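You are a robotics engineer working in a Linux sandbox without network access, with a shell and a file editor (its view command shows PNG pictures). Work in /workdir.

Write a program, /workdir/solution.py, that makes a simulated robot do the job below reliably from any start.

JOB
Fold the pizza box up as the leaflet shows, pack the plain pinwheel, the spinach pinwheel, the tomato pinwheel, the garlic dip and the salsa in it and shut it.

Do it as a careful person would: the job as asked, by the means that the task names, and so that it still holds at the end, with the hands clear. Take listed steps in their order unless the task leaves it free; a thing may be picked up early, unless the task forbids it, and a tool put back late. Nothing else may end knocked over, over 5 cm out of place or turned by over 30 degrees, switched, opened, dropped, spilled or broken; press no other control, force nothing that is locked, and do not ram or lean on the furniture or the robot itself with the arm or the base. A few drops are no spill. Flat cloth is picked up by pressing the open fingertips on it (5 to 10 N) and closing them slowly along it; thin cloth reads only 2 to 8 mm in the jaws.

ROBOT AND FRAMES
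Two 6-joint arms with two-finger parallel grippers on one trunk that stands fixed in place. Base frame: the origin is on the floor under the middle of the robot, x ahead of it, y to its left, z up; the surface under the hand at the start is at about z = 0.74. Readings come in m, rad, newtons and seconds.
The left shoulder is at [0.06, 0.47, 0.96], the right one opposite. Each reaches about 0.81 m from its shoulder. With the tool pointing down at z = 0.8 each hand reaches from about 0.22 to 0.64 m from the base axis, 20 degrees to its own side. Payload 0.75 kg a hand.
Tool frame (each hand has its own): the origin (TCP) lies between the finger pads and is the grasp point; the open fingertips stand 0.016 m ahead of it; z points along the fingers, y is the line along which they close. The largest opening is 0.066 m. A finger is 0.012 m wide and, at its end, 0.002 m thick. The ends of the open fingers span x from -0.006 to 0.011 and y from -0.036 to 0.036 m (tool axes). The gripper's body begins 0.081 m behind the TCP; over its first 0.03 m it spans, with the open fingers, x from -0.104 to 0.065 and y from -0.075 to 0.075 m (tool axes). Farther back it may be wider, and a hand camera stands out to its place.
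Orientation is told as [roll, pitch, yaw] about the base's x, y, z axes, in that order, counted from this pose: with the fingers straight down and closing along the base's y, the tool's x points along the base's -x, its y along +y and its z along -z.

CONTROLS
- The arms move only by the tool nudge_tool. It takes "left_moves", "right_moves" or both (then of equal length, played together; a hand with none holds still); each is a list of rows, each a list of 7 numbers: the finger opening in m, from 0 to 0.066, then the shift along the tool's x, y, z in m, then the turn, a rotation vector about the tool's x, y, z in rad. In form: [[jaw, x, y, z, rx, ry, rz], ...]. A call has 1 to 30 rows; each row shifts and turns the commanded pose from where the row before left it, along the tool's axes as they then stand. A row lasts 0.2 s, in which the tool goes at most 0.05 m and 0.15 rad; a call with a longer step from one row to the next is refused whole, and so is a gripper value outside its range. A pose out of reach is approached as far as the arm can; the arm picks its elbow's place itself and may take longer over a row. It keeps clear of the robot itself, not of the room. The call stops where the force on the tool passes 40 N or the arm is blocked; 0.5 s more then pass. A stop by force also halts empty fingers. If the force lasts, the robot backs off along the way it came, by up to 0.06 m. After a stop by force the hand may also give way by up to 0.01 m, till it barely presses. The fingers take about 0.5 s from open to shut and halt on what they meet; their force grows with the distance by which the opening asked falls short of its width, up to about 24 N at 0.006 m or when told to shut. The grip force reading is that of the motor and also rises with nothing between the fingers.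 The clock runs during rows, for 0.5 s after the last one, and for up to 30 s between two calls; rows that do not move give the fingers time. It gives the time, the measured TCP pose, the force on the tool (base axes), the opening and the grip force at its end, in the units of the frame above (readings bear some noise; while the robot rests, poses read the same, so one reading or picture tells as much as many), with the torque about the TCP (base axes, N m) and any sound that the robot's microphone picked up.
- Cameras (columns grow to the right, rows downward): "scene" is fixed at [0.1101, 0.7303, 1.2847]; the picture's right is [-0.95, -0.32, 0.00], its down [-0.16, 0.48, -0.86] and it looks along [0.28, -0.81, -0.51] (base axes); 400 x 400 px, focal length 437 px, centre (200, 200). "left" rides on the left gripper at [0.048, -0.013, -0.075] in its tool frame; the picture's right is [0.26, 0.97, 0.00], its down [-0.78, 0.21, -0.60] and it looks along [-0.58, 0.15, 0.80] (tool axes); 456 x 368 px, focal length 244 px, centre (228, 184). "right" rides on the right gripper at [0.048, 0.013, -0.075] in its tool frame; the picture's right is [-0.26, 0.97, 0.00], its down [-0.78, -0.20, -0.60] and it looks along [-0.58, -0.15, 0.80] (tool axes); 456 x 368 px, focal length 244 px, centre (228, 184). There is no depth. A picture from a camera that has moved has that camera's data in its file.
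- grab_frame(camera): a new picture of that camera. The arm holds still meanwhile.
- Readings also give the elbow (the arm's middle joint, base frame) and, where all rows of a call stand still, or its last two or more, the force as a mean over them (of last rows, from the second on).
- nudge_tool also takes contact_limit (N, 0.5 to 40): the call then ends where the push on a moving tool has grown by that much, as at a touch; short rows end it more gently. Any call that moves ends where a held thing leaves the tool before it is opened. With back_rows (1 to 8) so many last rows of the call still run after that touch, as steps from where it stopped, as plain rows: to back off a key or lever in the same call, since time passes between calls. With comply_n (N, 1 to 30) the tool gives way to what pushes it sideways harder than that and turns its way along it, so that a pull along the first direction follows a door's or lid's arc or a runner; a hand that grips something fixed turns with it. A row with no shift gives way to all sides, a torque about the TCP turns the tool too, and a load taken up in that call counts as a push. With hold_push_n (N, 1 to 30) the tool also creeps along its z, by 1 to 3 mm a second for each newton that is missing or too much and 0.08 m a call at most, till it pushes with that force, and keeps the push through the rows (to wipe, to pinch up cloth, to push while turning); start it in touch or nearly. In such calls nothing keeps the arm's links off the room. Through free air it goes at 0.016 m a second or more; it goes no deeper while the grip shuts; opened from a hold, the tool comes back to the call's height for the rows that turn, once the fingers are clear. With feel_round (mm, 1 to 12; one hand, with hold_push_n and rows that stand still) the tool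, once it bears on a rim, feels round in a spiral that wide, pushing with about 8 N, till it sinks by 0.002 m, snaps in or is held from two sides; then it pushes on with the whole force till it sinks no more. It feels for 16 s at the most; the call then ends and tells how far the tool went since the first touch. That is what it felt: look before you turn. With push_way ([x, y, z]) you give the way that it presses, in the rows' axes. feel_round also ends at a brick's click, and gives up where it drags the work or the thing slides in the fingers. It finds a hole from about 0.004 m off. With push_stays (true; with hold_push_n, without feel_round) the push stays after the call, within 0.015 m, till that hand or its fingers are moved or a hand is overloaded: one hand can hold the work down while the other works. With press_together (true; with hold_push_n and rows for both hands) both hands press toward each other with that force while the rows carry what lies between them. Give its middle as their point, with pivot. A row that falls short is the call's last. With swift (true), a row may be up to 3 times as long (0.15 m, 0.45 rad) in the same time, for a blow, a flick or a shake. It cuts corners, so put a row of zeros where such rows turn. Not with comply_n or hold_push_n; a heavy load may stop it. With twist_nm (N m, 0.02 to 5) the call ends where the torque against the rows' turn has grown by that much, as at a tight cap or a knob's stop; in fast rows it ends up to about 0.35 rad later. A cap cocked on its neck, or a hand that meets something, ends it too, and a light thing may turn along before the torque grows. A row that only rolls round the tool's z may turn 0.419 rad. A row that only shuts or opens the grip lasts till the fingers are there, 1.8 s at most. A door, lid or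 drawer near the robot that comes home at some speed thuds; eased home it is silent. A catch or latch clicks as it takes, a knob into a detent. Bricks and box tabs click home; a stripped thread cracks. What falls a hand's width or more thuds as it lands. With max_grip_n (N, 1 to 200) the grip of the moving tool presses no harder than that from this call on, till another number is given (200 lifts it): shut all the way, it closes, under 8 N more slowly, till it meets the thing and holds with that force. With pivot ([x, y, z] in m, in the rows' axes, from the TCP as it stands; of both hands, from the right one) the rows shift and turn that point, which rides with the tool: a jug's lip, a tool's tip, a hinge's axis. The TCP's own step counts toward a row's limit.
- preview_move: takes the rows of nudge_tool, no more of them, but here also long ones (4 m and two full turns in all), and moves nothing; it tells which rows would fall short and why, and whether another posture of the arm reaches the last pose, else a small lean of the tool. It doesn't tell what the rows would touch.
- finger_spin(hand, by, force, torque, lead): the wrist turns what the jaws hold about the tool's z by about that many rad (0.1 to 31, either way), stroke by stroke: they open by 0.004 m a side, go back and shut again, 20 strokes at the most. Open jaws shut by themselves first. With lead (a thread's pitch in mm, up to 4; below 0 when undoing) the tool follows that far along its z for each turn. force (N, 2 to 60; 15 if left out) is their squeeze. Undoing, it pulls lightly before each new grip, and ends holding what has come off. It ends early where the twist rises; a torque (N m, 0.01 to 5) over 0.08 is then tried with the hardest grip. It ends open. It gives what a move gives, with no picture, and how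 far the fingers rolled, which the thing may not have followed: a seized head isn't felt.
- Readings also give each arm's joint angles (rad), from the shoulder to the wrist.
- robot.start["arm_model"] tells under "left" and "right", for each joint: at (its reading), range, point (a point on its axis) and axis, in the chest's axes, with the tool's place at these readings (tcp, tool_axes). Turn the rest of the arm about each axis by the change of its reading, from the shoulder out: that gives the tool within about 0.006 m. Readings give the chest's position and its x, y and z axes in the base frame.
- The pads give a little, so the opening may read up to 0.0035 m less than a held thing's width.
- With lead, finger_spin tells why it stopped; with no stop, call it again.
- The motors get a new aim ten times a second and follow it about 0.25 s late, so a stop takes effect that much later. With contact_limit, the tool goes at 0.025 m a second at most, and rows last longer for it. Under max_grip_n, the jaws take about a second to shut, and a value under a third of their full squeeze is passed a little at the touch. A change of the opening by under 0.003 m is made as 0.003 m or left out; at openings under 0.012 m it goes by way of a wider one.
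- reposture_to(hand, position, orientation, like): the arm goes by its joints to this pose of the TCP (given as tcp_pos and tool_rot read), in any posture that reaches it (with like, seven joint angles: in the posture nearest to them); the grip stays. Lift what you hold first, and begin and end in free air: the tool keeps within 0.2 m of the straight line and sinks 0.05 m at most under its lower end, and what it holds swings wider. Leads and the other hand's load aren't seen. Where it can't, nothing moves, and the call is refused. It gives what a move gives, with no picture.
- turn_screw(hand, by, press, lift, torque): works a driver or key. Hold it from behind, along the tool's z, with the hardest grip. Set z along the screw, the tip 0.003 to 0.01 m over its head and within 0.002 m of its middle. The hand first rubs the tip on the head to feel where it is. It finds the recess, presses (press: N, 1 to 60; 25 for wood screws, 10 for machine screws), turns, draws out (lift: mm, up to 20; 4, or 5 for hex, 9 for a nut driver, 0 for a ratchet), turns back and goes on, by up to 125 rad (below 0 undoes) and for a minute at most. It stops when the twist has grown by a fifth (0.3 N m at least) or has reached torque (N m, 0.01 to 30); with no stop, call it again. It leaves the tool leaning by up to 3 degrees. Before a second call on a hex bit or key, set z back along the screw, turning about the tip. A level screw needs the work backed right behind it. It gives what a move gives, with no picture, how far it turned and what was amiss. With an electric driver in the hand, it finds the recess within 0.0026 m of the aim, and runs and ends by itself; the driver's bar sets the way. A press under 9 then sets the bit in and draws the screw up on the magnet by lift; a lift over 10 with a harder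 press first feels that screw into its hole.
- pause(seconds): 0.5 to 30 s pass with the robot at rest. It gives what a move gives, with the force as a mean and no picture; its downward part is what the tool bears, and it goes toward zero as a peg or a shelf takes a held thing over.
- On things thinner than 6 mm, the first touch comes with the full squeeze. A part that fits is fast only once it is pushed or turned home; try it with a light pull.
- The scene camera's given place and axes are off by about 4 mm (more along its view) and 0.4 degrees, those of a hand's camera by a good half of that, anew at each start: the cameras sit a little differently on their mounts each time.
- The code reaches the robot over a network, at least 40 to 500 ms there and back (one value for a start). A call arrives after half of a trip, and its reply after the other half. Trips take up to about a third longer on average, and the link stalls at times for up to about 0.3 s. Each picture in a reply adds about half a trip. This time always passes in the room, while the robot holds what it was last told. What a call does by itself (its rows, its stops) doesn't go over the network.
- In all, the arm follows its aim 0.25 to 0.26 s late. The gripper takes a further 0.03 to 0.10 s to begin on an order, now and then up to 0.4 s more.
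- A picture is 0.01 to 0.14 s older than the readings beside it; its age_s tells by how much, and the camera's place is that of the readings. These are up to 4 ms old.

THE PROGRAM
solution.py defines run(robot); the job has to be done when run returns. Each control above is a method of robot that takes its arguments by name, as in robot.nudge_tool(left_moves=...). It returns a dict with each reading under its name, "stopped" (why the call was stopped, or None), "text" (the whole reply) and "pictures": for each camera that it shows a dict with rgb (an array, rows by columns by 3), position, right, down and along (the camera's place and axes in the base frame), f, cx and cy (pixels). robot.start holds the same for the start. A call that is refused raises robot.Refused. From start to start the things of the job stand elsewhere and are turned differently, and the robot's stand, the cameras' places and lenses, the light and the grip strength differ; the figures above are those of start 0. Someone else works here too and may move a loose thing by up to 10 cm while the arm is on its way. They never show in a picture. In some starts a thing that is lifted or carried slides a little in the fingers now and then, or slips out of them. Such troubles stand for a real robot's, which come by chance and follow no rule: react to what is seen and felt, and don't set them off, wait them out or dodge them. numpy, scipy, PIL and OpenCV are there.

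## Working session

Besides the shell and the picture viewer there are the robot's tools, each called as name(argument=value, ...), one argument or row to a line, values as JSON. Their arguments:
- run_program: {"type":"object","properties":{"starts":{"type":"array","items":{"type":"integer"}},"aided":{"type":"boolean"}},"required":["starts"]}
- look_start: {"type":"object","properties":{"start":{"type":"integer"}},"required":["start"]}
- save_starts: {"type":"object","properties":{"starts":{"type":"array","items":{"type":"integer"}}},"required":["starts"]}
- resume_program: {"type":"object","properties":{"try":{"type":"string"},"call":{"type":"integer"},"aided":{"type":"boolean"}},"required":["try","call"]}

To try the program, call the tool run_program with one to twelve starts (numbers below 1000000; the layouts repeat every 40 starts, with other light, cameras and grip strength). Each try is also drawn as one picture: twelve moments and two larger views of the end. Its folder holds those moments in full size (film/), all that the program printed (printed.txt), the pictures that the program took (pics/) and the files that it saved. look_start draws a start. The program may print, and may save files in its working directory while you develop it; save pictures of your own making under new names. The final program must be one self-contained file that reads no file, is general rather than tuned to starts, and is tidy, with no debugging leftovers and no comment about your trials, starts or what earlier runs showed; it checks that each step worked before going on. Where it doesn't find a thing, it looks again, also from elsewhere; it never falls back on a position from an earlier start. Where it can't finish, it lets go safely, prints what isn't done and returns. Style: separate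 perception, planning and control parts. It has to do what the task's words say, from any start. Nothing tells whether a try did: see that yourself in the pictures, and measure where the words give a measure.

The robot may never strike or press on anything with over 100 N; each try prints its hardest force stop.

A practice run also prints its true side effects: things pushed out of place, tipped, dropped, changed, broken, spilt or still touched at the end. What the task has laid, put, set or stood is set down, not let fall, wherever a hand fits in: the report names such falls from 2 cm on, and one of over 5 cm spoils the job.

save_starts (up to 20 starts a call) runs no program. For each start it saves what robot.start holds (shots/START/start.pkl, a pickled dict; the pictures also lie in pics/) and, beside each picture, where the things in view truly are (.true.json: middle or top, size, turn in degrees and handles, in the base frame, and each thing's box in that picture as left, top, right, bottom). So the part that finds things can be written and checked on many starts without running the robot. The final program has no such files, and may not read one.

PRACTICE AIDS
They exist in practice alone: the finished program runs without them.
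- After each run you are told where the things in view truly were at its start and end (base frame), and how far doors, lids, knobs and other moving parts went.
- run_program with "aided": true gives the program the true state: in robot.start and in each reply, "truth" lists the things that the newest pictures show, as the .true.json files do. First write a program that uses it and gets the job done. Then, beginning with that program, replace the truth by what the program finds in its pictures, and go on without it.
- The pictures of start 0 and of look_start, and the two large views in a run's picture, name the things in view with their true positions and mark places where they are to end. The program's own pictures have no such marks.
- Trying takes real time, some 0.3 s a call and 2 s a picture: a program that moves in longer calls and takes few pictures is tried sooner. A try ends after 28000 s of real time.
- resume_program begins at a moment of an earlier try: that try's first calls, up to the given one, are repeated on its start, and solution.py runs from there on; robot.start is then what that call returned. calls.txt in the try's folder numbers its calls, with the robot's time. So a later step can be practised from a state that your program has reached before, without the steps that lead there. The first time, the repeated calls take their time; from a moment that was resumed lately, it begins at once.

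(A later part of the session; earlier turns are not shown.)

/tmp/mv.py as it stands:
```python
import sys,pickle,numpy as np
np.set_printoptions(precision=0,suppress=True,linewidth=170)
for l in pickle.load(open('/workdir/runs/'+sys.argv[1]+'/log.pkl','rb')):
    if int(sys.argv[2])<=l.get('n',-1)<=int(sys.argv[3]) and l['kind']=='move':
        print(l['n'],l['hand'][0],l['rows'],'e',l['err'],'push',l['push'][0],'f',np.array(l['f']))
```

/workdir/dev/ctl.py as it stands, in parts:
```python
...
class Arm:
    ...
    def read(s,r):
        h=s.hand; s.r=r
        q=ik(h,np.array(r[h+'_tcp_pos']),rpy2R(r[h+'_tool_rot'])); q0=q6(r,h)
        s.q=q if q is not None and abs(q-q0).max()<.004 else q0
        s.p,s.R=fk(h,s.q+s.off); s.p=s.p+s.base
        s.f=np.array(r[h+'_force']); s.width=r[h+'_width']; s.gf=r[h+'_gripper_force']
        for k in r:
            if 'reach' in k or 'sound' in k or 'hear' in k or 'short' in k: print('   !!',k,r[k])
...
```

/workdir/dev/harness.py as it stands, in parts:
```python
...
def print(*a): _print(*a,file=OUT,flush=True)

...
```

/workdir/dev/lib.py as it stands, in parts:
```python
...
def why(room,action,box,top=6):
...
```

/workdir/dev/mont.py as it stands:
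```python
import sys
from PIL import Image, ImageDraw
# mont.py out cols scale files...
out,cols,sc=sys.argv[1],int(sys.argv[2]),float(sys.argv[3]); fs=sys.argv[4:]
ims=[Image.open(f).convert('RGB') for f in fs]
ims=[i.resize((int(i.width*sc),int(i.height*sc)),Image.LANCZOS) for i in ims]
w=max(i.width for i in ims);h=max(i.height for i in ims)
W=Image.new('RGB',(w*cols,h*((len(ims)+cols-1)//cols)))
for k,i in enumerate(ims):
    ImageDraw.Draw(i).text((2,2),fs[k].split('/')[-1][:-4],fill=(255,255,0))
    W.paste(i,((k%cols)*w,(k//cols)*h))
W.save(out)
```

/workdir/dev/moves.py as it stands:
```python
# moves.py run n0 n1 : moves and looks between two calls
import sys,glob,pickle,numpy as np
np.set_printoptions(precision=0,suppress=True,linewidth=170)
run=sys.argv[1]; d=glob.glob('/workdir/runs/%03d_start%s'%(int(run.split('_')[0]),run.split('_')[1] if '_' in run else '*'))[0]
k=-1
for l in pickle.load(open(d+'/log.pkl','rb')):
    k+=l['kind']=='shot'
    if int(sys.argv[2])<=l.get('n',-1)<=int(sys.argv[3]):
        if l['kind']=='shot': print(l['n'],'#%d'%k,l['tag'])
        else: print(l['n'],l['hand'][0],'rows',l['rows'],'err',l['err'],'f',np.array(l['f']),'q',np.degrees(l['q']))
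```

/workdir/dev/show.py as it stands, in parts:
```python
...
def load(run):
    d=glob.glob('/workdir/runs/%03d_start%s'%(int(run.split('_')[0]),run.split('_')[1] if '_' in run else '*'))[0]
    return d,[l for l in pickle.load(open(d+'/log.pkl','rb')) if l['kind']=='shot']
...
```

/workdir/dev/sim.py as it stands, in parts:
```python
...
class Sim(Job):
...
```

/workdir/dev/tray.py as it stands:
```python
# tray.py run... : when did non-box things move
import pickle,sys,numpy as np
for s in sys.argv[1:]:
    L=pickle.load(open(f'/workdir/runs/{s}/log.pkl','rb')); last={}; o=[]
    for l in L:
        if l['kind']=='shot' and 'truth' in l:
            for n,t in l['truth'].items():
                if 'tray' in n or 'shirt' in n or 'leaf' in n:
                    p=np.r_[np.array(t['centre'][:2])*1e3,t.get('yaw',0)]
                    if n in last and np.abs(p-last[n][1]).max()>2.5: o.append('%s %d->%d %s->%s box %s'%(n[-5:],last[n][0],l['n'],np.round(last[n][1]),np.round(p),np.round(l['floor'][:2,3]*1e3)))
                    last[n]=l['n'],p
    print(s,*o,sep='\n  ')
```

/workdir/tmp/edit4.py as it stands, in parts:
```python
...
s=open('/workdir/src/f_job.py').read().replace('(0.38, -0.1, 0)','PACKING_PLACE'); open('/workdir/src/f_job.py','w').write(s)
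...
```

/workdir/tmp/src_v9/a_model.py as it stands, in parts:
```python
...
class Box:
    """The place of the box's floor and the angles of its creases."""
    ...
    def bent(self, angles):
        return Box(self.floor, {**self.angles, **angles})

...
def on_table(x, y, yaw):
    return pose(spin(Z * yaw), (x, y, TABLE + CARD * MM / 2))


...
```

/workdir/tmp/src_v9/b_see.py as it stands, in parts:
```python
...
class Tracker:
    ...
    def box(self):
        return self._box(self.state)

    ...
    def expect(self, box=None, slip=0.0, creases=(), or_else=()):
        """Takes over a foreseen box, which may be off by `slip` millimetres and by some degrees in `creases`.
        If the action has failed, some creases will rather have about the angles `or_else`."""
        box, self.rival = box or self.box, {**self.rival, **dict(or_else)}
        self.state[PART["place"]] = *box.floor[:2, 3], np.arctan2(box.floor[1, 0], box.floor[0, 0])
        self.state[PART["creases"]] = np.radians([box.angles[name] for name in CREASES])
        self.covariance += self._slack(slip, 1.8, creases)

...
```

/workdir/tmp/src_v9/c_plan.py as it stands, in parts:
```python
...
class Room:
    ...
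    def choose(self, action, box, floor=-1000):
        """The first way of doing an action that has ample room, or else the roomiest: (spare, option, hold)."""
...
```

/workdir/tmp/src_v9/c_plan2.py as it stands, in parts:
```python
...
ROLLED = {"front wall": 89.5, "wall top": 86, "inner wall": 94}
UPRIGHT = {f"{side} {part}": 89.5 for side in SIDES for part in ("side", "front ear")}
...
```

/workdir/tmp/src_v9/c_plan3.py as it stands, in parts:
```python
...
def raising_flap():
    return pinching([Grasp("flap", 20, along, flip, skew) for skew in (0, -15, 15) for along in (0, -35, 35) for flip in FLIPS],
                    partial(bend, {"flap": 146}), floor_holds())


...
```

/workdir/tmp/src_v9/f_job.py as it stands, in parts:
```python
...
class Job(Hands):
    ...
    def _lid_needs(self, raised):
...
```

View /workdir/runs/068_start14/film.png

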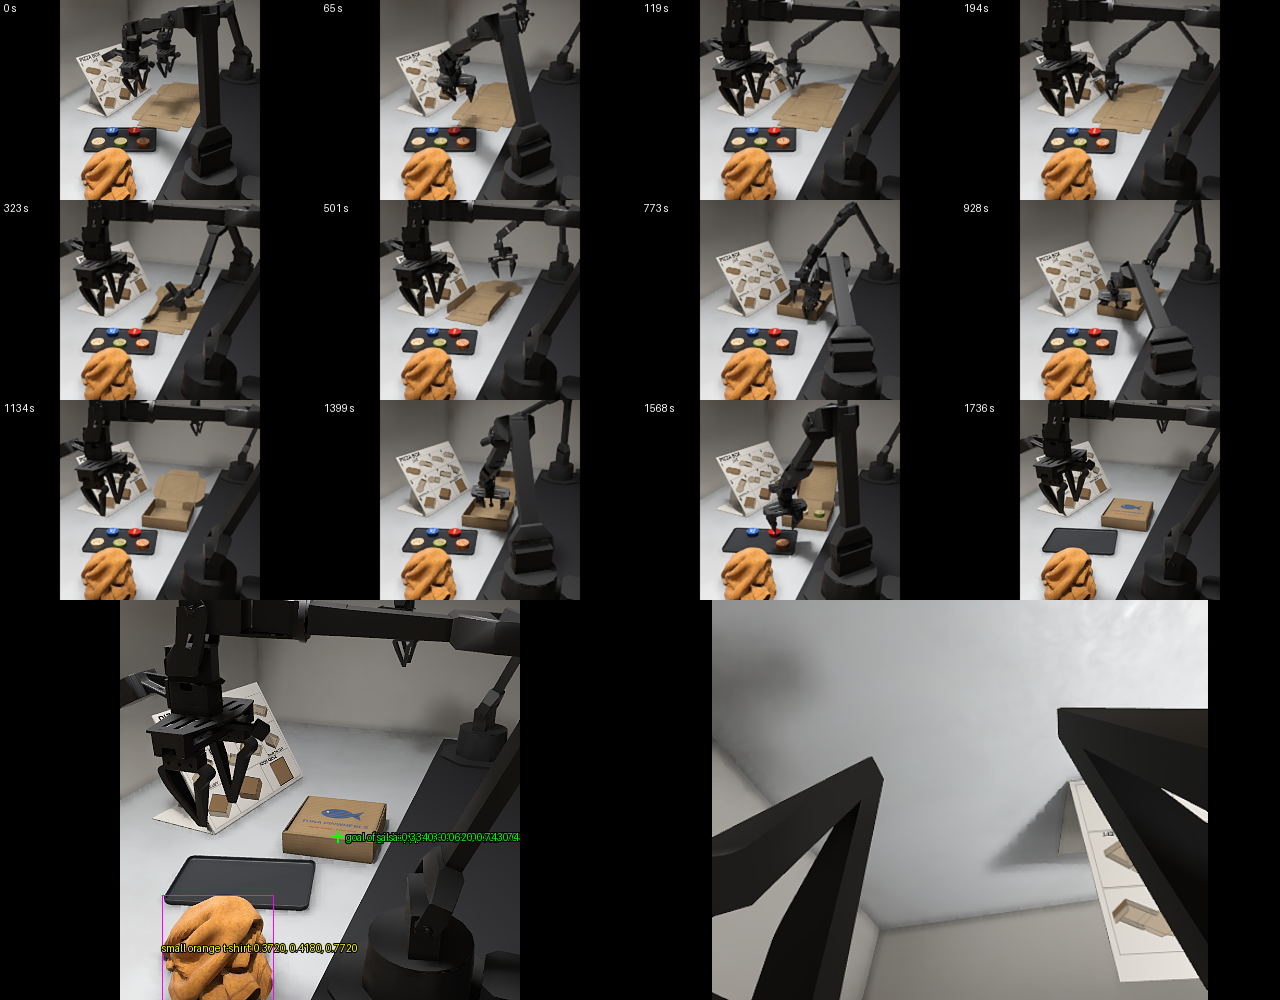

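```bash
cd /workdir && ls runs/068_start17/pics | grep png | tail -22 | tr '\n' ' '; ls -la --time-style=full-iso runs/068_start17 | head -14; python3 dev/mont.py tmp/m.png 4 0.6 $(ls runs/068_start17/pics/*.png | tail -12)
```

```text
487_right.png 493_right.png 499_right.png 502_right.png 509_right.png 513_left.png 516_right.png 525_right.png 528_right.png 532_right.png 541_right.png 545_left.png 549_right.png 558_right.png 561_left.png 564_right.png 574_right.png 576_right.png 581_right.png 588_right.png 592_right.png 599_right.png total 536
drwxr-xr-x   4 agent agent   4096 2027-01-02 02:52:07.307547265 +0000 .
drwxr-xr-x 104 agent agent   4096 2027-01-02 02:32:05.083225207 +0000 ..
drwxr-xr-x   2 agent agent  36864 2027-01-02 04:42:47.231511832 +0000 .link
-rw-r--r--   1 agent agent  67698 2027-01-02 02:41:20.932038222 +0000 cp_a.pkl
-rw-r--r--   1 agent agent  67707 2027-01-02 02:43:52.150434238 +0000 cp_b.pkl
-rw-r--r--   1 agent agent  67961 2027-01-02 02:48:28.702340865 +0000 cp_c.pkl
-rw-r--r--   1 agent agent  67978 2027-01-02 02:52:07.312235084 +0000 cp_d.pkl
-rw-r--r--   1 agent agent  67680 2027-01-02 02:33:17.369166954 +0000 cp_s.pkl
-rw-r--r--   1 agent agent   5839 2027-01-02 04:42:45.367511763 +0000 out.txt
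drwxr-xr-x   2 agent agent  12288 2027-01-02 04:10:58.398175770 +0000 pics
-rw-r--r--   1 agent agent      0 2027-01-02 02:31:35.441672940 +0000 printed.txt
-rw-r--r--   1 agent agent 130907 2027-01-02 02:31:35.136491708 +0000 solution.py
```

View /workdir/tmp/m.png

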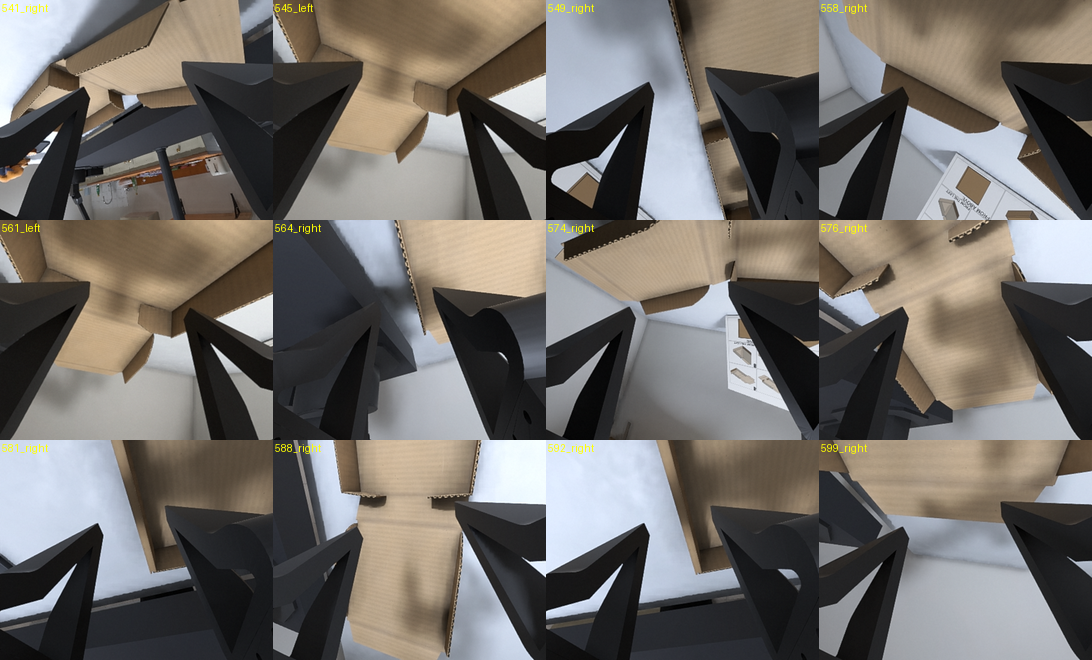

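```bash
cd /workdir && ls -l --time-style=+%H:%M:%S runs/068_start17/pics/*.png | awk '{sub(/.*\//,"",$7); printf "%s@%s ",substr($7,1,5),$6}' | tr ' ' '\n' | tail -62 | tr '\n' ' '; echo; ls -lt --time-style=+%H:%M:%S runs/068_start17/.link | head -5; ls runs/068_start17/.link | wc -l; for d in runs/068_*; do echo $d $(stat -c %y $d/cp_s.pkl $d/out.txt | cut -c12-19); done
```

```text
254_s@00:00:00 257_r@00:00:00 263_r@00:00:00 269_l@00:00:00 272_r@00:00:00 283_r@00:00:00 285_r@00:00:00 289_r@00:00:00 295_l@00:00:00 348_r@00:00:00 351_r@00:00:00 353_r@00:00:00 355_r@00:00:00 357_r@00:00:00 358_s@00:00:00 365_r@00:00:00 371_r@00:00:00 377_l@00:00:00 380_r@00:00:00 391_r@00:00:00 395_l@00:00:00 398_r@00:00:00 409_r@00:00:00 411_r@00:00:00 413_r@00:00:00 415_r@00:00:00 417_r@00:00:00 418_s@00:00:00 423_r@00:00:00 432_r@00:00:00 437_l@00:00:00 441_r@00:00:00 450_r@00:00:00 453_r@00:00:00 457_l@00:00:00 460_r@00:00:00 469_r@00:00:00 473_l@00:00:00 476_r@00:00:00 485_r@00:00:00 487_r@00:00:00 493_r@00:00:00 499_r@00:00:00 502_r@00:00:00 509_r@00:00:00 513_l@00:00:00 516_r@00:00:00 525_r@00:00:00 528_r@00:00:00 532_r@00:00:00 541_r@00:00:00 545_l@00:00:00 549_r@00:00:00 558_r@00:00:00 561_l@00:00:00 564_r@00:00:00 574_r@00:00:00 576_r@00:00:00 581_r@00:00:00 588_r@00:00:00 592_r@00:00:00 599_r@00:00:00 
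total 6184
-rw-r--r-- 1 agent agent 2954 04:42:47 call541
-rw-r--r-- 1 agent agent   66 04:10:58 call540
-rw-r--r-- 1 agent agent 1067 04:10:56 call539
-rw-r--r-- 1 agent agent 4319 04:10:52 call538
1084
runs/068_start11 02:33:22 03:09:42
runs/068_start12 02:33:45 03:04:01
runs/068_start14 02:33:45 03:26:38
runs/068_start17 02:33:17 04:42:45
runs/068_start43 02:33:43 03:17:08
runs/068_start44 02:33:19 03:06:11
runs/068_start46 02:33:28 03:05:03
runs/068_start48 02:33:09 03:06:48
runs/068_start50 02:33:30 03:05:33
runs/068_start53 02:33:38 03:05:27
runs/068_start58 02:33:48 03:09:02
runs/068_start59 02:33:31 03:06:02
```

```bash
cd /workdir; grep -n "def why" -A22 dev/lib.py; sed -n '/DONE d/,$p' runs/068_start17/out.txt | grep -v "==" | cut -c1-170 | head; cat > /tmp/t17.py <<'E'
import sys; sys.argv=['x']
exec(open('/workdir/dev/sim.py').read().split("def one")[0])
W=Sim(17)
base={**ROLLED,**UPRIGHT,'far back ear':85,'near back ear':85}
for pl,a in (((.379,-.092,1.3),dict(zip(('back wall','lid','flap','far wing','near wing'),(28,0,-9,84,61)))),((.376,-.098,0),dict(zip(('back wall','lid','flap','far wing','near wing'),(27,-7,-7,84,84))))):
    B=Box(on_table(pl[0],pl[1],np.radians(pl[2])),{**W.box.angles,**base,**a}); W.tracker.expect(B)
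    for act,ang in W._lid_needs({}):
        t=time.time(); sp,o,h=W.room.choose(act,B.bent(ang)); print(o.func.__name__,o.args[0],'%.0f %.2fs'%(sp,time.time()-t))
    why(W.room,raising_flap(),B.bent({'near wing':84}))
E
python3 /tmp/t17.py 2>&1 | cut -c1-200 | head -70
```

```text
19:def why(room,action,box,top=6):
20-    out=[]
21-    for hold in (action.holds or [None])[:2]:
22-      H=hold and hold(box)
23-      for o in ([hold] if hold else [])+list(action.options):
24-        plan=o(box); q=None; m={}
25-        def put(k,v,tag):
26-            if v<m.get(k,(99,))[0]: m[k]=(v,tag)
27-        for pn,part in plan.parts.items():
28-            for k,step in enumerate(part):
29-                tag='%s%d'%(pn[0],k); q=room.tracker.joints_for(plan.hand,step.pose,q)
30-                if q is None: put('FAR',-999,tag); break
31-                T,_,J=arm_chain(plan.hand,q); P,R=arm_balls(T,J,step.jaw or plan.start.jaw); n=2*len(FINGER_POINTS)
32-                put('reach',(0.602-np.linalg.norm(J[4]-J[0]))/MM,tag); put('robot',ROBOT.gap(P,R),tag)
33-                j=np.minimum(q-JOINT_RANGE[0],JOINT_RANGE[1]-q).argmin(); put('q%d'%j,(joint_margin(q)-.04)*200,tag); put('straight',(q[4]-.22)*200,tag)
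34-                for name,th in room.things.items():
35-                    if th: put(name,Solids(th).gap(P,R),tag)
36-                if H and o is not hold and room.tracker.joints_for(H.hand,H.contact) is not None: put('other',Solids(room._arm_blocks(H.hand,room.tracker.joints_for(H.hand,H.contact),H.start.jaw,25)).gap(P,R),tag)
37-                g=Solids([table_block(2)]).gap(P[n:],R[n:]); g<0 and put('table',g,tag)
38-                if step.box: g=Solids(box_blocks(step.box,2)).gap(P[n:],R[n:]); g<0 and put('box',g,tag)
39-            if q is None: break
40-        args=[tuple(a) if isinstance(a,Grasp) else a for a in o.args if not isinstance(a,(partial,np.ndarray))]
41-        out.append((min([v for v,_ in m.values()]+[99])+(1e4 if o is hold else 0),('HOLD ' if o is hold else '')+str(args)+' '+' '.join('%s=%.0f@%s'%(k,*v) for k,v in m.items() if v[0]<14)))
369 DONE d t=892 [377 -93 0.7d] FBE=85 NBE=84 
handling Grasp(panel='near wing', out=26, along=0, flip=1, skew=0, angle=84) 14 0.03s
handling Grasp(panel='flap', out=20, along=0, flip=1, skew=0, angle=None) 14 0.33s
lid_push False 14 0.03s
set_down (39, -30) 14 0.05s
set_down (-40, 48) 14 0.08s
lid_push True 14 0.06s
    HOLD ['left', (0, 10, 1.3), 32, 100, 66.0] box=-2@n2
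    [('flap', 20, 0, 1, 15, None)] other=5@w30 box=-2@w30
    [('flap', 20, 0, 1, -15, None)] other=4@w30 box=-2@w30
    [('flap', 20, -35, 1, -15, None)] box=-2@w30
    [('flap', 20, 35, 1, 15, None)] box=-2@w30
    [('flap', 20, -35, 1, 15, None)] other=-2@w30 box=-2@w30
handling Grasp(panel='flap', out=20, along=0, flip=1, skew=0, angle=None) 14 0.34s
lid_push False 14 0.04s
set_down (39, -30) 14 0.05s
set_down (-40, 48) 14 0.07s
lid_push True 14 0.06s
    HOLD ['left', (0, 10, 1.3), 32, 100, 66.0] box=-2@n2
    [('flap', 20, 35, 1, 0, None)] other=9@w30
    [('flap', 20, 0, 1, 0, None)] other=3@w30
    [('flap', 20, -35, 1, 0, None)] other=3@w30 box=-1@w30
    [('flap', 20, 35, 1, -15, None)] other=8@w30 box=-2@w30
    [('flap', 20, 0, 1, 15, None)] box=-2@w30
```

```bash
cd /workdir && for d in runs/068_*; do echo "$(basename $d | cut -c10-) $(grep -E 'grip|latched|click' $d/out.txt | awk '{ if ($0 ~ /click/) printf "CLICK "; else printf "%s:%s/%s/%s ", substr($2,1,1) substr($2,5),$3,$4,$6 }' | cut -c1-260)"; done; python3 dev/tray.py $(ls runs | grep 068 | grep -v start17) | grep -B1 "^  "; grep -h "==" runs/068_start14/out.txt | sed -n '20,40p' | sed -E 's/hold_down\[left[^]]*\]//' | cut -c1-150
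```

```text
11 g:w8.3/g33/70.3 g:w8.3/g34/70.5 g8:w8.7/g8/70.5 g:w8.3/g34/79.7 g11:w8.7/g11/79.6 CLICK lhed:w9.0/g12/80.2 
12 CLICK g:w8.3/g32/82.4 lhed:w8.3/g32/82.4 
14 g:w8.1/g33/71.2 g:w8.1/g33/71.2 g8:w8.7/g8/71.2 g:w8.1/g33/78.7 g11:w8.7/g11/78.6 CLICK g:w8.1/g33/80.6 g6:w9.0/g7/80.5 lhed:w9.0/g7/80.5 
17 g:w8.5/g24/72.8 g:w8.3/g25/76.7 g8:w8.8/g8/76.7 CLICK g:w8.4/g25/80.4 g11:w8.8/g11/80.4 lhed:w8.8/g11/80.4 
43 g:w14.8/g15/72.5 lhed:w14.8/g15/72.5 g:w8.5/g22/71.7 g:w8.5/g23/70.9 g8:w8.8/g10/70.9 g:w8.5/g22/76.3 g11:w8.7/g12/76.3 g:w8.5/g22/78.0 g6:w8.8/g8/78.0 lhed:w9.2/g6/79.1 g:w8.5/g22/79.7 CLICK g:w8.5/g22/80.2 g8:w8.8/g10/80.2 lhed:w8.8/g10/80.2 
44 CLICK g:w8.6/g23/81.5 lhed:w8.6/g23/81.5 
46 CLICK g:w8.1/g32/81.1 lhed:w8.1/g32/81.1 
48 g:w8.4/g29/70.5 g:w8.2/g33/71.0 g8:w8.8/g9/71.0 g:w8.2/g33/79.0 g11:w8.6/g11/79.0 CLICK g:w8.4/g33/80.3 g6:w9.0/g7/80.3 lhed:w9.0/g7/80.3 
50 g:w8.5/g19/71.0 g:w8.3/g23/71.0 g8:w8.8/g8/71.0 g:w8.5/g23/75.1 g11:w8.6/g12/75.2 g:w8.5/g23/77.1 g6:w8.8/g8/77.1 lhed:w9.2/g6/78.5 g:w8.3/g23/79.0 g:w8.5/g23/79.3 g8:w8.8/g8/79.2 g:w8.5/g23/79.9 g11:w8.8/g12/79.8 CLICK lhed:w8.8/g12/80.2 
53 CLICK g:w8.3/g32/80.2 lhed:w8.3/g32/80.2 
58 g:w8.4/g21/71.0 g:w8.4/g21/70.1 g8:w8.9/g9/70.1 g:w8.4/g21/79.2 g11:w8.9/g11/79.2 CLICK lhed:w8.9/g11/80.2 
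59 g:w8.2/g33/80.0 CLICK g:w8.2/g33/81.0 g8:w8.9/g9/81.0 lhed:w8.9/g8/81.0 
068_start11
   tray 46->247 [362. 176. -88.]->[355. 198. -88.] box [ 375. -152.]
068_start12
   tray 46->175 [451. 133. -89.]->[450. 137. -90.] box [ 382. -222.]
068_start14
   tray 46->243 [449. 179. 110.]->[445. 190. 105.] box [ 385. -151.]
068_start43
   tray 46->288 [445. 144.  96.]->[440. 159.  92.] box [ 345. -175.]
--
068_start46
   tray 46->222 [390. 156. -84.]->[390. 164. -88.] box [ 375. -172.]
068_start48
   tray 44->223 [402. 186. -91.]->[403. 189. -91.] box [ 385. -227.]
--
068_start53
   tray 47->179 [398.  90. -98.]->[397.  96. -96.] box [ 361. -227.]
259 == roll_over[40, -1, 15] hold_down[(30, -35, 1.3), 34, -90, 66.0] spare 10 t=710 [386 -152 -1.0d] FW=27 FS=82 FFE=81 FBE=-3 NS=79 NFE=82 NBE=-3
335 == handling[(far back ear, 36, 4, 1, 102, None), bend]  spare 14 t=835 [385 -149 -1.4d] FBE=-3 NBE=-3
354 == handling[(near back ear, 36, -4, 1, -102, None), bend]  spare 4 t=895 [386 -149 -1.1d] FBE=85 NBE=-3
379 == handling[(front wall, 27, 0, 1, 0, None), slide]  spare 14 t=966 [389 -153 1.8d] FBE=85 NBE=83
390 == handling[(front wall, 27, 0, -1, 0, None), tip]  spare 14 t=1030 [331 -59 4.8d] FBE=85 NBE=83
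400 == handling[(far wing, 22, -54, -1, -65, None), bend]  spare 14 t=1097 [330 -59 4.7d] BW=27 FBE=87 NBE=83
419 == handling[(far wing, 26, 0, 1, 0, 84), bend]  spare 14 t=1189 [330 -59 4.5d] BW=26 FBE=87 FWi=64 NBE=83
434 == handling[(near wing, 22, 54, 1, 90, None), bend]  spare 6 t=1241 [330 -60 4.7d] BW=26 L=-2 FBE=87 FWi=84 NBE=83
450 == handling[(near wing, 26, 0, 1, 0, 84), bend]  spare 14 t=1290 [330 -60 4.5d] BW=27 L=-3 FBE=87 FWi=84 NBE=83 NWi=62
465 == handling[(flap, 20, 0, 1, 0, None), bend]  spare 14 t=1342 [332 -61 4.9d] BW=27 L=-3 FL=-10 FBE=87 FWi=84 NBE=83 NWi=83
488 == lid_push[False, 0, 0]  spare 14 t=1409 [332 -63 5.0d] BW=27 FL=83 FBE=87 FWi=84 NBE=83 NWi=83
503 == hold_down[(0, 98, 52), 0, -90, 66.0]  spare 14 t=1457 [333 -64 4.7d] BW=40 L=9 FL=83 FBE=88 FWi=84 NBE=85 NWi=83
520 == ferry plain pinwheel t=1503
533 == ferry spinach pinwheel t=1532
546 == ferry tomato pinwheel t=1562
559 == ferry garlic dip t=1590
574 == ferry salsa t=1617
589 == lid_push[True, 0, 0] flap_tuck[-30, 36] spare 14 t=1646 [332 -63 5.0d] BW=39 L=9 FL=83 FBE=88 FWi=84 NBE=85 NWi=83
606 == hold_down[(0, 45, 49), 10, -90, 66.0]  spare 14 t=1693 [334 -60 5.1d] BW=90 L=92 FL=89 FBE=90 FWi=88 NBE=85 NWi=83
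```

```bash
cd /workdir && for s in 11 48; do echo "-- $s"; sed -n '/DONE s/,/DONE a/p' runs/068_start$s/out.txt | grep -v "held thing" | sed 's/np.float64//; s/\(\.[0-9]\)[0-9]\{5,\}/\1/' | cut -c1-150; done
```

```text
-- 11
47 DONE s t=108 [368 -121 1.4d]  
48 == edge_lift[far back ear, 1, 0]  spare 11 t=110 [368 -121 1.4d] 
60 == edge_lift[far back ear, 1, 0]  spare 1 t=141 [370 -109 1.3d] FBE=9
69 == drag[(0, -90, 1.3), 0, -90]  spare 14 t=162 [371 -95 2.0d] FBE=11
76 == edge_lift[far back ear, 1, 0]  spare 14 t=182 [346 -176 6.2d] FBE=12
85 == handling[(far back ear, 40, 4, 1, 12, 47), bend]  spare 14 t=205 [349 -165 4.5d] FBE=24
95 == edge_lift[far side, 1, 0]  spare 14 t=235 [349 -165 4.3d] FS=21 FBE=24
106 == edge_lift[far side, 1, 0]  spare 14 t=268 [338 -166 4.8d] FS=28 FBE=24
118 == squeeze_up[far side, 1, 0]  spare 14 t=297 [330 -167 5.0d] FS=36 FBE=24
131 == handling[(far side, 33, 0, 1, 0, 84), bend]  spare 14 t=336 [330 -169 5.2d] FS=58 FBE=24
141 == handling[(far side, 27, 0, 1, 0, (84.1)), slide]  spare 14 t=370 [336 -168 5.3d] FS=86 FBE=-3
149 == edge_lift[near back ear, 1, 0]  spare 14 t=387 [385 -204 0.0d] FS=84 FFE=-8 FBE=-3
158 == handling[(near back ear, 40, -4, 1, -3, 47), bend]  spare 4 t=412 [389 -202 -2.3d] FS=84 FFE=-8 FBE=-3 NBE=21
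168 == edge_lift[near side, 1, 0]  spare 13 t=440 [391 -200 -3.3d] FS=84 FFE=-8 FBE=-3 NS=21 NBE=24
178 == squeeze_up[near side, 1, 0]  spare 14 t=469 [402 -199 -3.6d] FS=84 FFE=-8 FBE=-3 NS=31 NBE=24
187 == handling[(near side, 33, 0, 1, 0, 84), bend]  spare 14 t=496 [402 -199 -3.6d] FS=84 FFE=-8 FBE=-3 NS=57 NBE=23
198 DONE a t=534 [400 -194 -3.2d] FS=84 FFE=-8 FBE=-3 NS=84 NBE=-3 
-- 48
45 DONE s t=94 [406 -125 -3.3d]  
46 == edge_lift[near back ear, 1, 0]  spare 14 t=95 [406 -125 -3.3d] 
57 == handling[(near back ear, 40, -4, 1, -3, 47), bend]  spare 11 t=127 [409 -121 -5.1d] NBE=15
67 == edge_lift[near side, 1, 0]  spare 14 t=154 [415 -114 -7.6d] NS=18 NBE=21
77 == squeeze_up[near side, 1, 0]  spare 14 t=179 [429 -116 -8.2d] NS=31 NBE=21
88 == handling[(near side, 33, 55, 1, 0, 84), bend]  spare 14 t=204 [429 -114 -8.4d] NS=57 NBE=21
99 == handling[(near side, 27, 55, 1, 0, 84), slide]  spare 4 t=244 [430 -111 -8.4d] NS=84 NBE=-3
108 == edge_lift[far back ear, 1, 0]  spare 14 t=266 [352 -197 0.5d] NS=83 NBE=-3
123 == handling[(far back ear, 40, 4, 1, 12, 47), bend]  spare 14 t=294 [354 -186 -0.9d] FBE=18 NS=83 NBE=-3
fold the far side up: the fingers missed the card; trying again
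133 == handling[(far back ear, 40, 4, 1, 12, 47), bend]  spare 14 t=315 [347 -172 1.8d] FBE=18 NS=83 NBE=-3
fold the far side up: the fingers missed the card; trying again
141 == handling[(far back ear, 40, 4, 1, 12, 47), bend]  spare 14 t=328 [340 -159 4.4d] FBE=18 NS=83 NBE=-3
fold the far side up: the fingers missed the card; trying again
149 == handling[(far back ear, 40, 4, 1, 12, 47), bend]  spare 14 t=339 [330 -145 7.4d] FBE=18 NS=83 NBE=-3
fold the far side up: the fingers missed the card; trying again
157 == handling[(far back ear, 40, 4, 1, 12, 47), bend]  spare 14 t=351 [318 -131 10.4d] FBE=18 NS=83 NBE=-3
167 == edge_lift[far side, 1, 0]  spare 14 t=377 [314 -126 13.2d] FS=19 FBE=24 NS=83 NBE=-3
178 == squeeze_up[far side, 1, 0]  spare 14 t=399 [303 -127 12.0d] FS=28 FBE=24 NS=83 NBE=-3
189 == handling[(far side, 33, -55, 1, 0, 84), bend]  spare 10 t=422 [305 -127 12.0d] FS=58 FBE=23 NS=85 NFE=3 NBE=-3
200 DONE a t=458 [309 -131 12.0d] FS=85 FFE=-7 FBE=-3 NS=85 NFE=3 NBE=-3 
```

```bash
cd /workdir && python3 dev/moves.py 68_48 118 166 | cut -c1-150
```

```text
118 r rows 4 err [-1. -1. -1.] f [-0.  1. 23.] q [ 19.  35. 100.   1.  43.  19.]
119 r rows 1 err [-2. -1. -0.] f [-2. -1. 23.] q [20. 36. 99.  1. 44. 19.]
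120 r rows 16 err [-2.  0. -2.] f [-4. -8. 17.] q [ 36.  50.  76. -31.  81.  52.]
121 r rows 6 err [ 1. -0.  1.] f [ 7.  4. -4.] q [ 28.  35.  92. -19.  61.  38.]
122 r rows 27 err [ 1. -1.  3.] f [2. 1. 2.] q [  -4.   35.   99.   49.   57. -122.]
123 #36 r fits m315 s0.0 z4 err -2 -2 0.2d FBE=18-3~1
124 r rows 16 err [ 2. -0.  2.] f [-6.  1.  2.] q [ -4.  38.  92.  39.  72. -27.]
125 #37 r fits m384 s0.0 z7 err -3 -1 0.1d FBE=18-3~1
126 r rows 7 err [ 0. -0.  3.] f [ 8.  0. -5.] q [  2.  42.  93.  46.  67. -28.]
127 r rows 1 err [-0.  0.  3.] f [ 6. -0. -5.] q [  2.  43.  92.  46.  67. -28.]
128 r rows 1 err [-2.  1.  4.] f [-4. -0. -0.] q [  2.  43.  93.  46.  68. -28.]
129 r rows 3 err [ 3. -0.  3.] f [-1.  0. -4.] q [ -2.  40.  89.  43.  73. -26.]
130 r rows 10 err [0. 3. 3.] f [-0.  0. -4.] q [ 13.  33.  77.  13.  88. -56.]
131 #38 r fits m578 s0.0 z8 err -2 -1 0.1d FS=0+5~2
132 r rows 22 err [1. 0. 3.] f [ 6. -0. -5.] q [ -11.   29.  126.   83.   49. -108.]
133 #39 r fits m683 s0.0 z6 err -3 -1 0.1d 
134 r rows 15 err [1. 2. 3.] f [-8.  0.  2.] q [ -1.  39.  91.  39.  72. -26.]
135 #40 r fits m452 s0.0 z3 err -2 -1 0.0d 
136 r rows 7 err [ 0. -0.  4.] f [ 8.  1. -5.] q [  5.  43.  91.  46.  67. -28.]
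137 r rows 1 err [-0. -0.  4.] f [ 4.  2. -4.] q [  5.  43.  91.  46.  68. -28.]
138 r rows 1 err [-0. -0.  4.] f [ 2. -0. -0.] q [  5.  43.  91.  46.  68. -28.]
139 r rows 3 err [2. 0. 2.] f [ 0.  0. -5.] q [  1.  40.  88.  43.  73. -26.]
140 r rows 4 err [1. 1. 3.] f [10. -0. -4.] q [ -5.  33.  94.  44.  76. -38.]
141 #41 r fits m582 s0.0 z8 err -1 -3 0.3d FS=0+3~1
142 r rows 4 err [2. 2. 3.] f [-7. -0.  3.] q [  1.  39.  90.  40.  71. -27.]
143 #42 r fits m475 s0.0 z4 err -2 -2 0.2d FS=0+3~1
144 r rows 7 err [-1.  1.  4.] f [ 8.  2. -5.] q [  7.  43.  91.  46.  66. -29.]
145 r rows 1 err [-1.  0.  5.] f [ 8.  2. -6.] q [  7.  43.  91.  46.  67. -29.]
146 r rows 1 err [-1.  0.  5.] f [ 2.  1. -0.] q [  7.  43.  91.  46.  67. -29.]
147 r rows 3 err [2. 0. 2.] f [ 1.  1. -4.] q [  3.  40.  88.  43.  72. -27.]
148 r rows 6 err [0. 0. 2.] f [ 8. -0. -2.] q [ -4.  30.  95.  32.  76. -28.]
149 #43 r fits m462 s0.0 z9 err -2 -2 0.2d FS=0+3~1
150 r rows 6 err [-1.  3.  3.] f [-8. -0.  2.] q [  5.  39.  89.  39.  72. -26.]
151 #44 r fits m453 s0.0 z2 err -2 -2 0.2d 
152 r rows 7 err [1. 2. 6.] f [ 8.  2. -5.] q [ 10.  44.  88.  45.  68. -27.]
153 r rows 1 err [1. 2. 6.] f [ 9.  2. -5.] q [ 10.  44.  88.  45.  68. -27.]
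154 r rows 1 err [1. 2. 6.] f [ 3.  2. -0.] q [ 10.  44.  88.  45.  68. -27.]
155 r rows 3 err [3. 1. 4.] f [-1.  1. -4.] q [  6.  41.  85.  42.  74. -25.]
156 r rows 11 err [0. 3. 2.] f [-11.  -3.  -0.] q [ 17.  44.  59.  10.  92. -60.]
157 #45 r fits m388 s0.0 z8 err -1 -2 0.1d FS=0+4~2
158 r rows 12 err [1. 0. 4.] f [10.  1. -6.] q [  7.  39.  88.  39.  72. -27.]
159 #46 r fits m458 s0.0 z6 err -2 -2 0.2d 
160 r rows 7 err [-1.  2.  4.] f [ 9.  3. -6.] q [ 13.  45.  87.  45.  68. -27.]
161 r rows 1 err [-1.  2.  5.] f [6. 2. 0.] q [ 13.  45.  87.  45.  68. -27.]
162 r rows 10 err [-1.  3.  5.] f [ 4.  0. -0.] q [  14.   29.  127.  102.   41. -112.]
164 r rows 8 err [2. 2. 5.] f [-6. -1.  5.] q [ 13.  35. 105.  59.  50. -53.]
165 r rows 4 err [0. 0. 3.] f [ 8.  2. -5.] q [  8.  29. 106.  53.  56. -50.]
166 r rows 7 err [-1.  1.  3.] f [ 9.  1. -4.] q [ 12.  26. 115.  61.  37. -93.]
```

```bash
cd /workdir && for a in "12 80 86" "43 146 151" "43 208 214" "53 90 95"; do set -- $a; grep "==" runs/068_start$1/out.txt | awk -v n=$3 '$1<n' | tail -1 | cut -c1-110; python3 /tmp/mv.py 068_start$1 $2 $3; done; cat > /tmp/fm.py <<'E'
import pickle,glob,numpy as np,re,collections
for d in sorted(glob.glob('/workdir/runs/068_*')):
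    try: L=pickle.load(open(d+'/log.pkl','rb'))
    except: continue
    acts=[(int(l.split()[0]),re.sub(r'\[\(?([a-z ]*).*',r' \1',l.split('== ')[1].strip())) for l in open(d+'/out.txt') if '==' in l]
    o=collections.defaultdict(list)
    for l in L:
        if l['kind']=='move' and np.linalg.norm(l['f'])>32: o[([a for n,a in acts if n<l['n']] or ['-'])[-1][:22]+'/'+l['hand'][0]].append(round(np.linalg.norm(l['f'])))
    print(d[-2:],{k:max(v) for k,v in o.items()})
E
python3 /tmp/fm.py
```

```text
81 == squeeze_up[far side, 1, 0]  spare 14 t=178 [427 -166 -8.1d] FS=29 FBE=25
80 r 12 e [ 2. -1.  2.] push [0. 0. 0.] f [10.  3. -3.]
82 r 16 e [-1.  0.  0.] push [0. 0. 0.] f [-13.  -8.   0.]
84 r 7 e [0. 0. 0.] push [0. 0. 0.] f [-4. -2.  1.]
85 r 1 e [ 0. -0.  0.] push [0. 0. 0.] f [-6. -4. -0.]
86 r 3 e [-1. -1. -1.] push [0. 0. 0.] f [ 2.  1. -4.]
147 == squeeze_up[far side, 1, 0]  spare 14 t=331 [330 -205 -1.5d] FS=31 FBE=24
146 r 20 e [-2. -1.  1.] push [0. 0. 0.] f [-14.  -3.  -1.]
148 r 14 e [-1.  1. -0.] push [0. 0. 0.] f [10.  6. -3.]
150 r 7 e [0. 0. 0.] push [0. 0. 0.] f [2. 1. 0.]
151 r 1 e [-0. -0. -0.] push [0. 0. 0.] f [ 2.  1. -1.]
206 == edge_lift[near side, 1, 0]  spare 14 t=465 [392 -206 -3.9d] FS=84 FFE=-5 FBE=-3 NS=20 NBE=23
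209 r 3 e [-0. -0. -1.] push [0. 0. 0.] f [1. 1. 4.]
210 r 6 e [-1. -0. -0.] push [  0.   0. -22.] f [-8. -4. 24.]
211 r 1 e [-0. -0. -0.] push [  0.   0. -22.] f [-7. -5. 25.]
212 r 15 e [ 3. -1. -2.] push [  0.   0. -10.] f [-8.  1. 18.]
213 r 6 e [0. 0. 0.] push [0. 0. 0.] f [ 1. -1. 10.]
214 r 1 e [2. 1. 2.] push [0. 0. 0.] f [-2. -1.  2.]
91 == squeeze_up[near side, 1, 0]  spare 14 t=215 [390 -221 0.6d] NS=32 NBE=25
90 r 3 e [-0.  1. -1.] push [0. 0. 0.] f [-1. -1. -5.]
92 r 26 e [-0.  1. -1.] push [0. 0. 0.] f [-5. -6.  2.]
94 r 7 e [0. 0. 0.] push [0. 0. 0.] f [-1. -1. -0.]
95 r 1 e [-0.  0. -0.] push [0. 0. 0.] f [ 0. -0. -1.]
11 {'lid_push /r': 33}
12 {}
14 {}
43 {'roll_over /l': 36}
44 {}
46 {}
48 {}
50 {'roll_over /l': 33, 'lid_push /r': 32}
53 {}
58 {}
59 {'handling near back ear/l': 33}
```

```bash
cd /workdir && cat > dev/jumps.py <<'E'
# jumps.py run : goods that moved outside the box, and box jumps between looks with no action in between
import pickle,sys,glob,numpy as np
for d in sorted(glob.glob('/workdir/runs/%03d_*'%int(sys.argv[1]))):
    try: L=pickle.load(open(d+'/log.pkl','rb'))
    except Exception: continue
    last={}; o=[]; pushed=False; lb=None
    for l in L:
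        if l['kind']=='shot' and 'truth' in l:
            b=l['floor'][:2,3]*1e3
            for n,t in l['truth'].items():
                if 'tray' in n or 'shirt' in n or 'leaf' in n: continue
                p=np.array(t['centre'][:2])*1e3
                if n in last and np.abs(p-last[n]).max()>12 and np.abs(p-b).max()>95: o.append('%s@%d %s->%s'%(n[:3],l['n'],np.round(last[n]),np.round(p)))
                last[n]=p
    if o: print(d.split('/')[-1],*o)
E
python3 dev/jumps.py 68; python3 dev/jumps.py 64; python3 dev/jumps.py 63; grep -c "ferry" runs/068_*/out.txt | tr '\n' ' '; grep -A1 "ferry" runs/068_start53/out.txt | cut -c1-150
```

```text
064_start13 pla@213 [308.  63.]->[305.  90.] spi@213 [392.  52.]->[390.  88.] tom@213 [476.  40.]->[475.  85.] gar@213 [358. 139.]->[347. 171.] sal@213 [448. 127.]->[437. 168.]
064_start18 pla@211 [314.  59.]->[317.  74.] spi@211 [399.  48.]->[402.  68.] tom@211 [483.  37.]->[487.  61.] gar@211 [365. 135.]->[363. 153.] sal@211 [454. 123.]->[453. 146.]
064_start9 spi@231 [497. 165.]->[503. 178.] tom@231 [413. 157.]->[418. 177.] sal@231 [460.  79.]->[459.  96.]
runs/068_start11/out.txt:5 runs/068_start12/out.txt:5 runs/068_start14/out.txt:5 runs/068_start17/out.txt:0 runs/068_start43/out.txt:5 runs/068_start44/out.txt:5 runs/068_start46/out.txt:5 runs/068_start48/out.txt:5 runs/068_start50/out.txt:5 runs/068_start53/out.txt:5 runs/068_start58/out.txt:5 runs/068_start59/out.txt:5 478 == ferry plain pinwheel t=1309
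     pl[-42 -40 13] sp(392 53 14) to(477 42 14) ga(357 140 14) sa(447 129 14)
492 == ferry spinach pinwheel t=1339
     pl[-42 -40 13] sp[-6 7 13] to(477 42 14) ga(357 140 14) sa(447 129 14)
506 == ferry tomato pinwheel t=1365
     pl[-42 -40 13] sp[-6 7 13] to[35 45 13] ga(357 140 14) sa(447 129 14)
520 == ferry garlic dip t=1388
522   #123 l uncl m0 s0.0 z0 err -0 3 0.6d WT=91-5~1 IW=88+6~1 FWi=84-4~0 NBE=85-6~3 NWi=84-3~1
--
534 == ferry salsa t=1417
536   #126 l uncl m0 s0.0 z0 err -0 3 0.6d WT=91-5~1 IW=88+6~1 FWi=84-4~0 NBE=85-6~3 NWi=84-3~1
```

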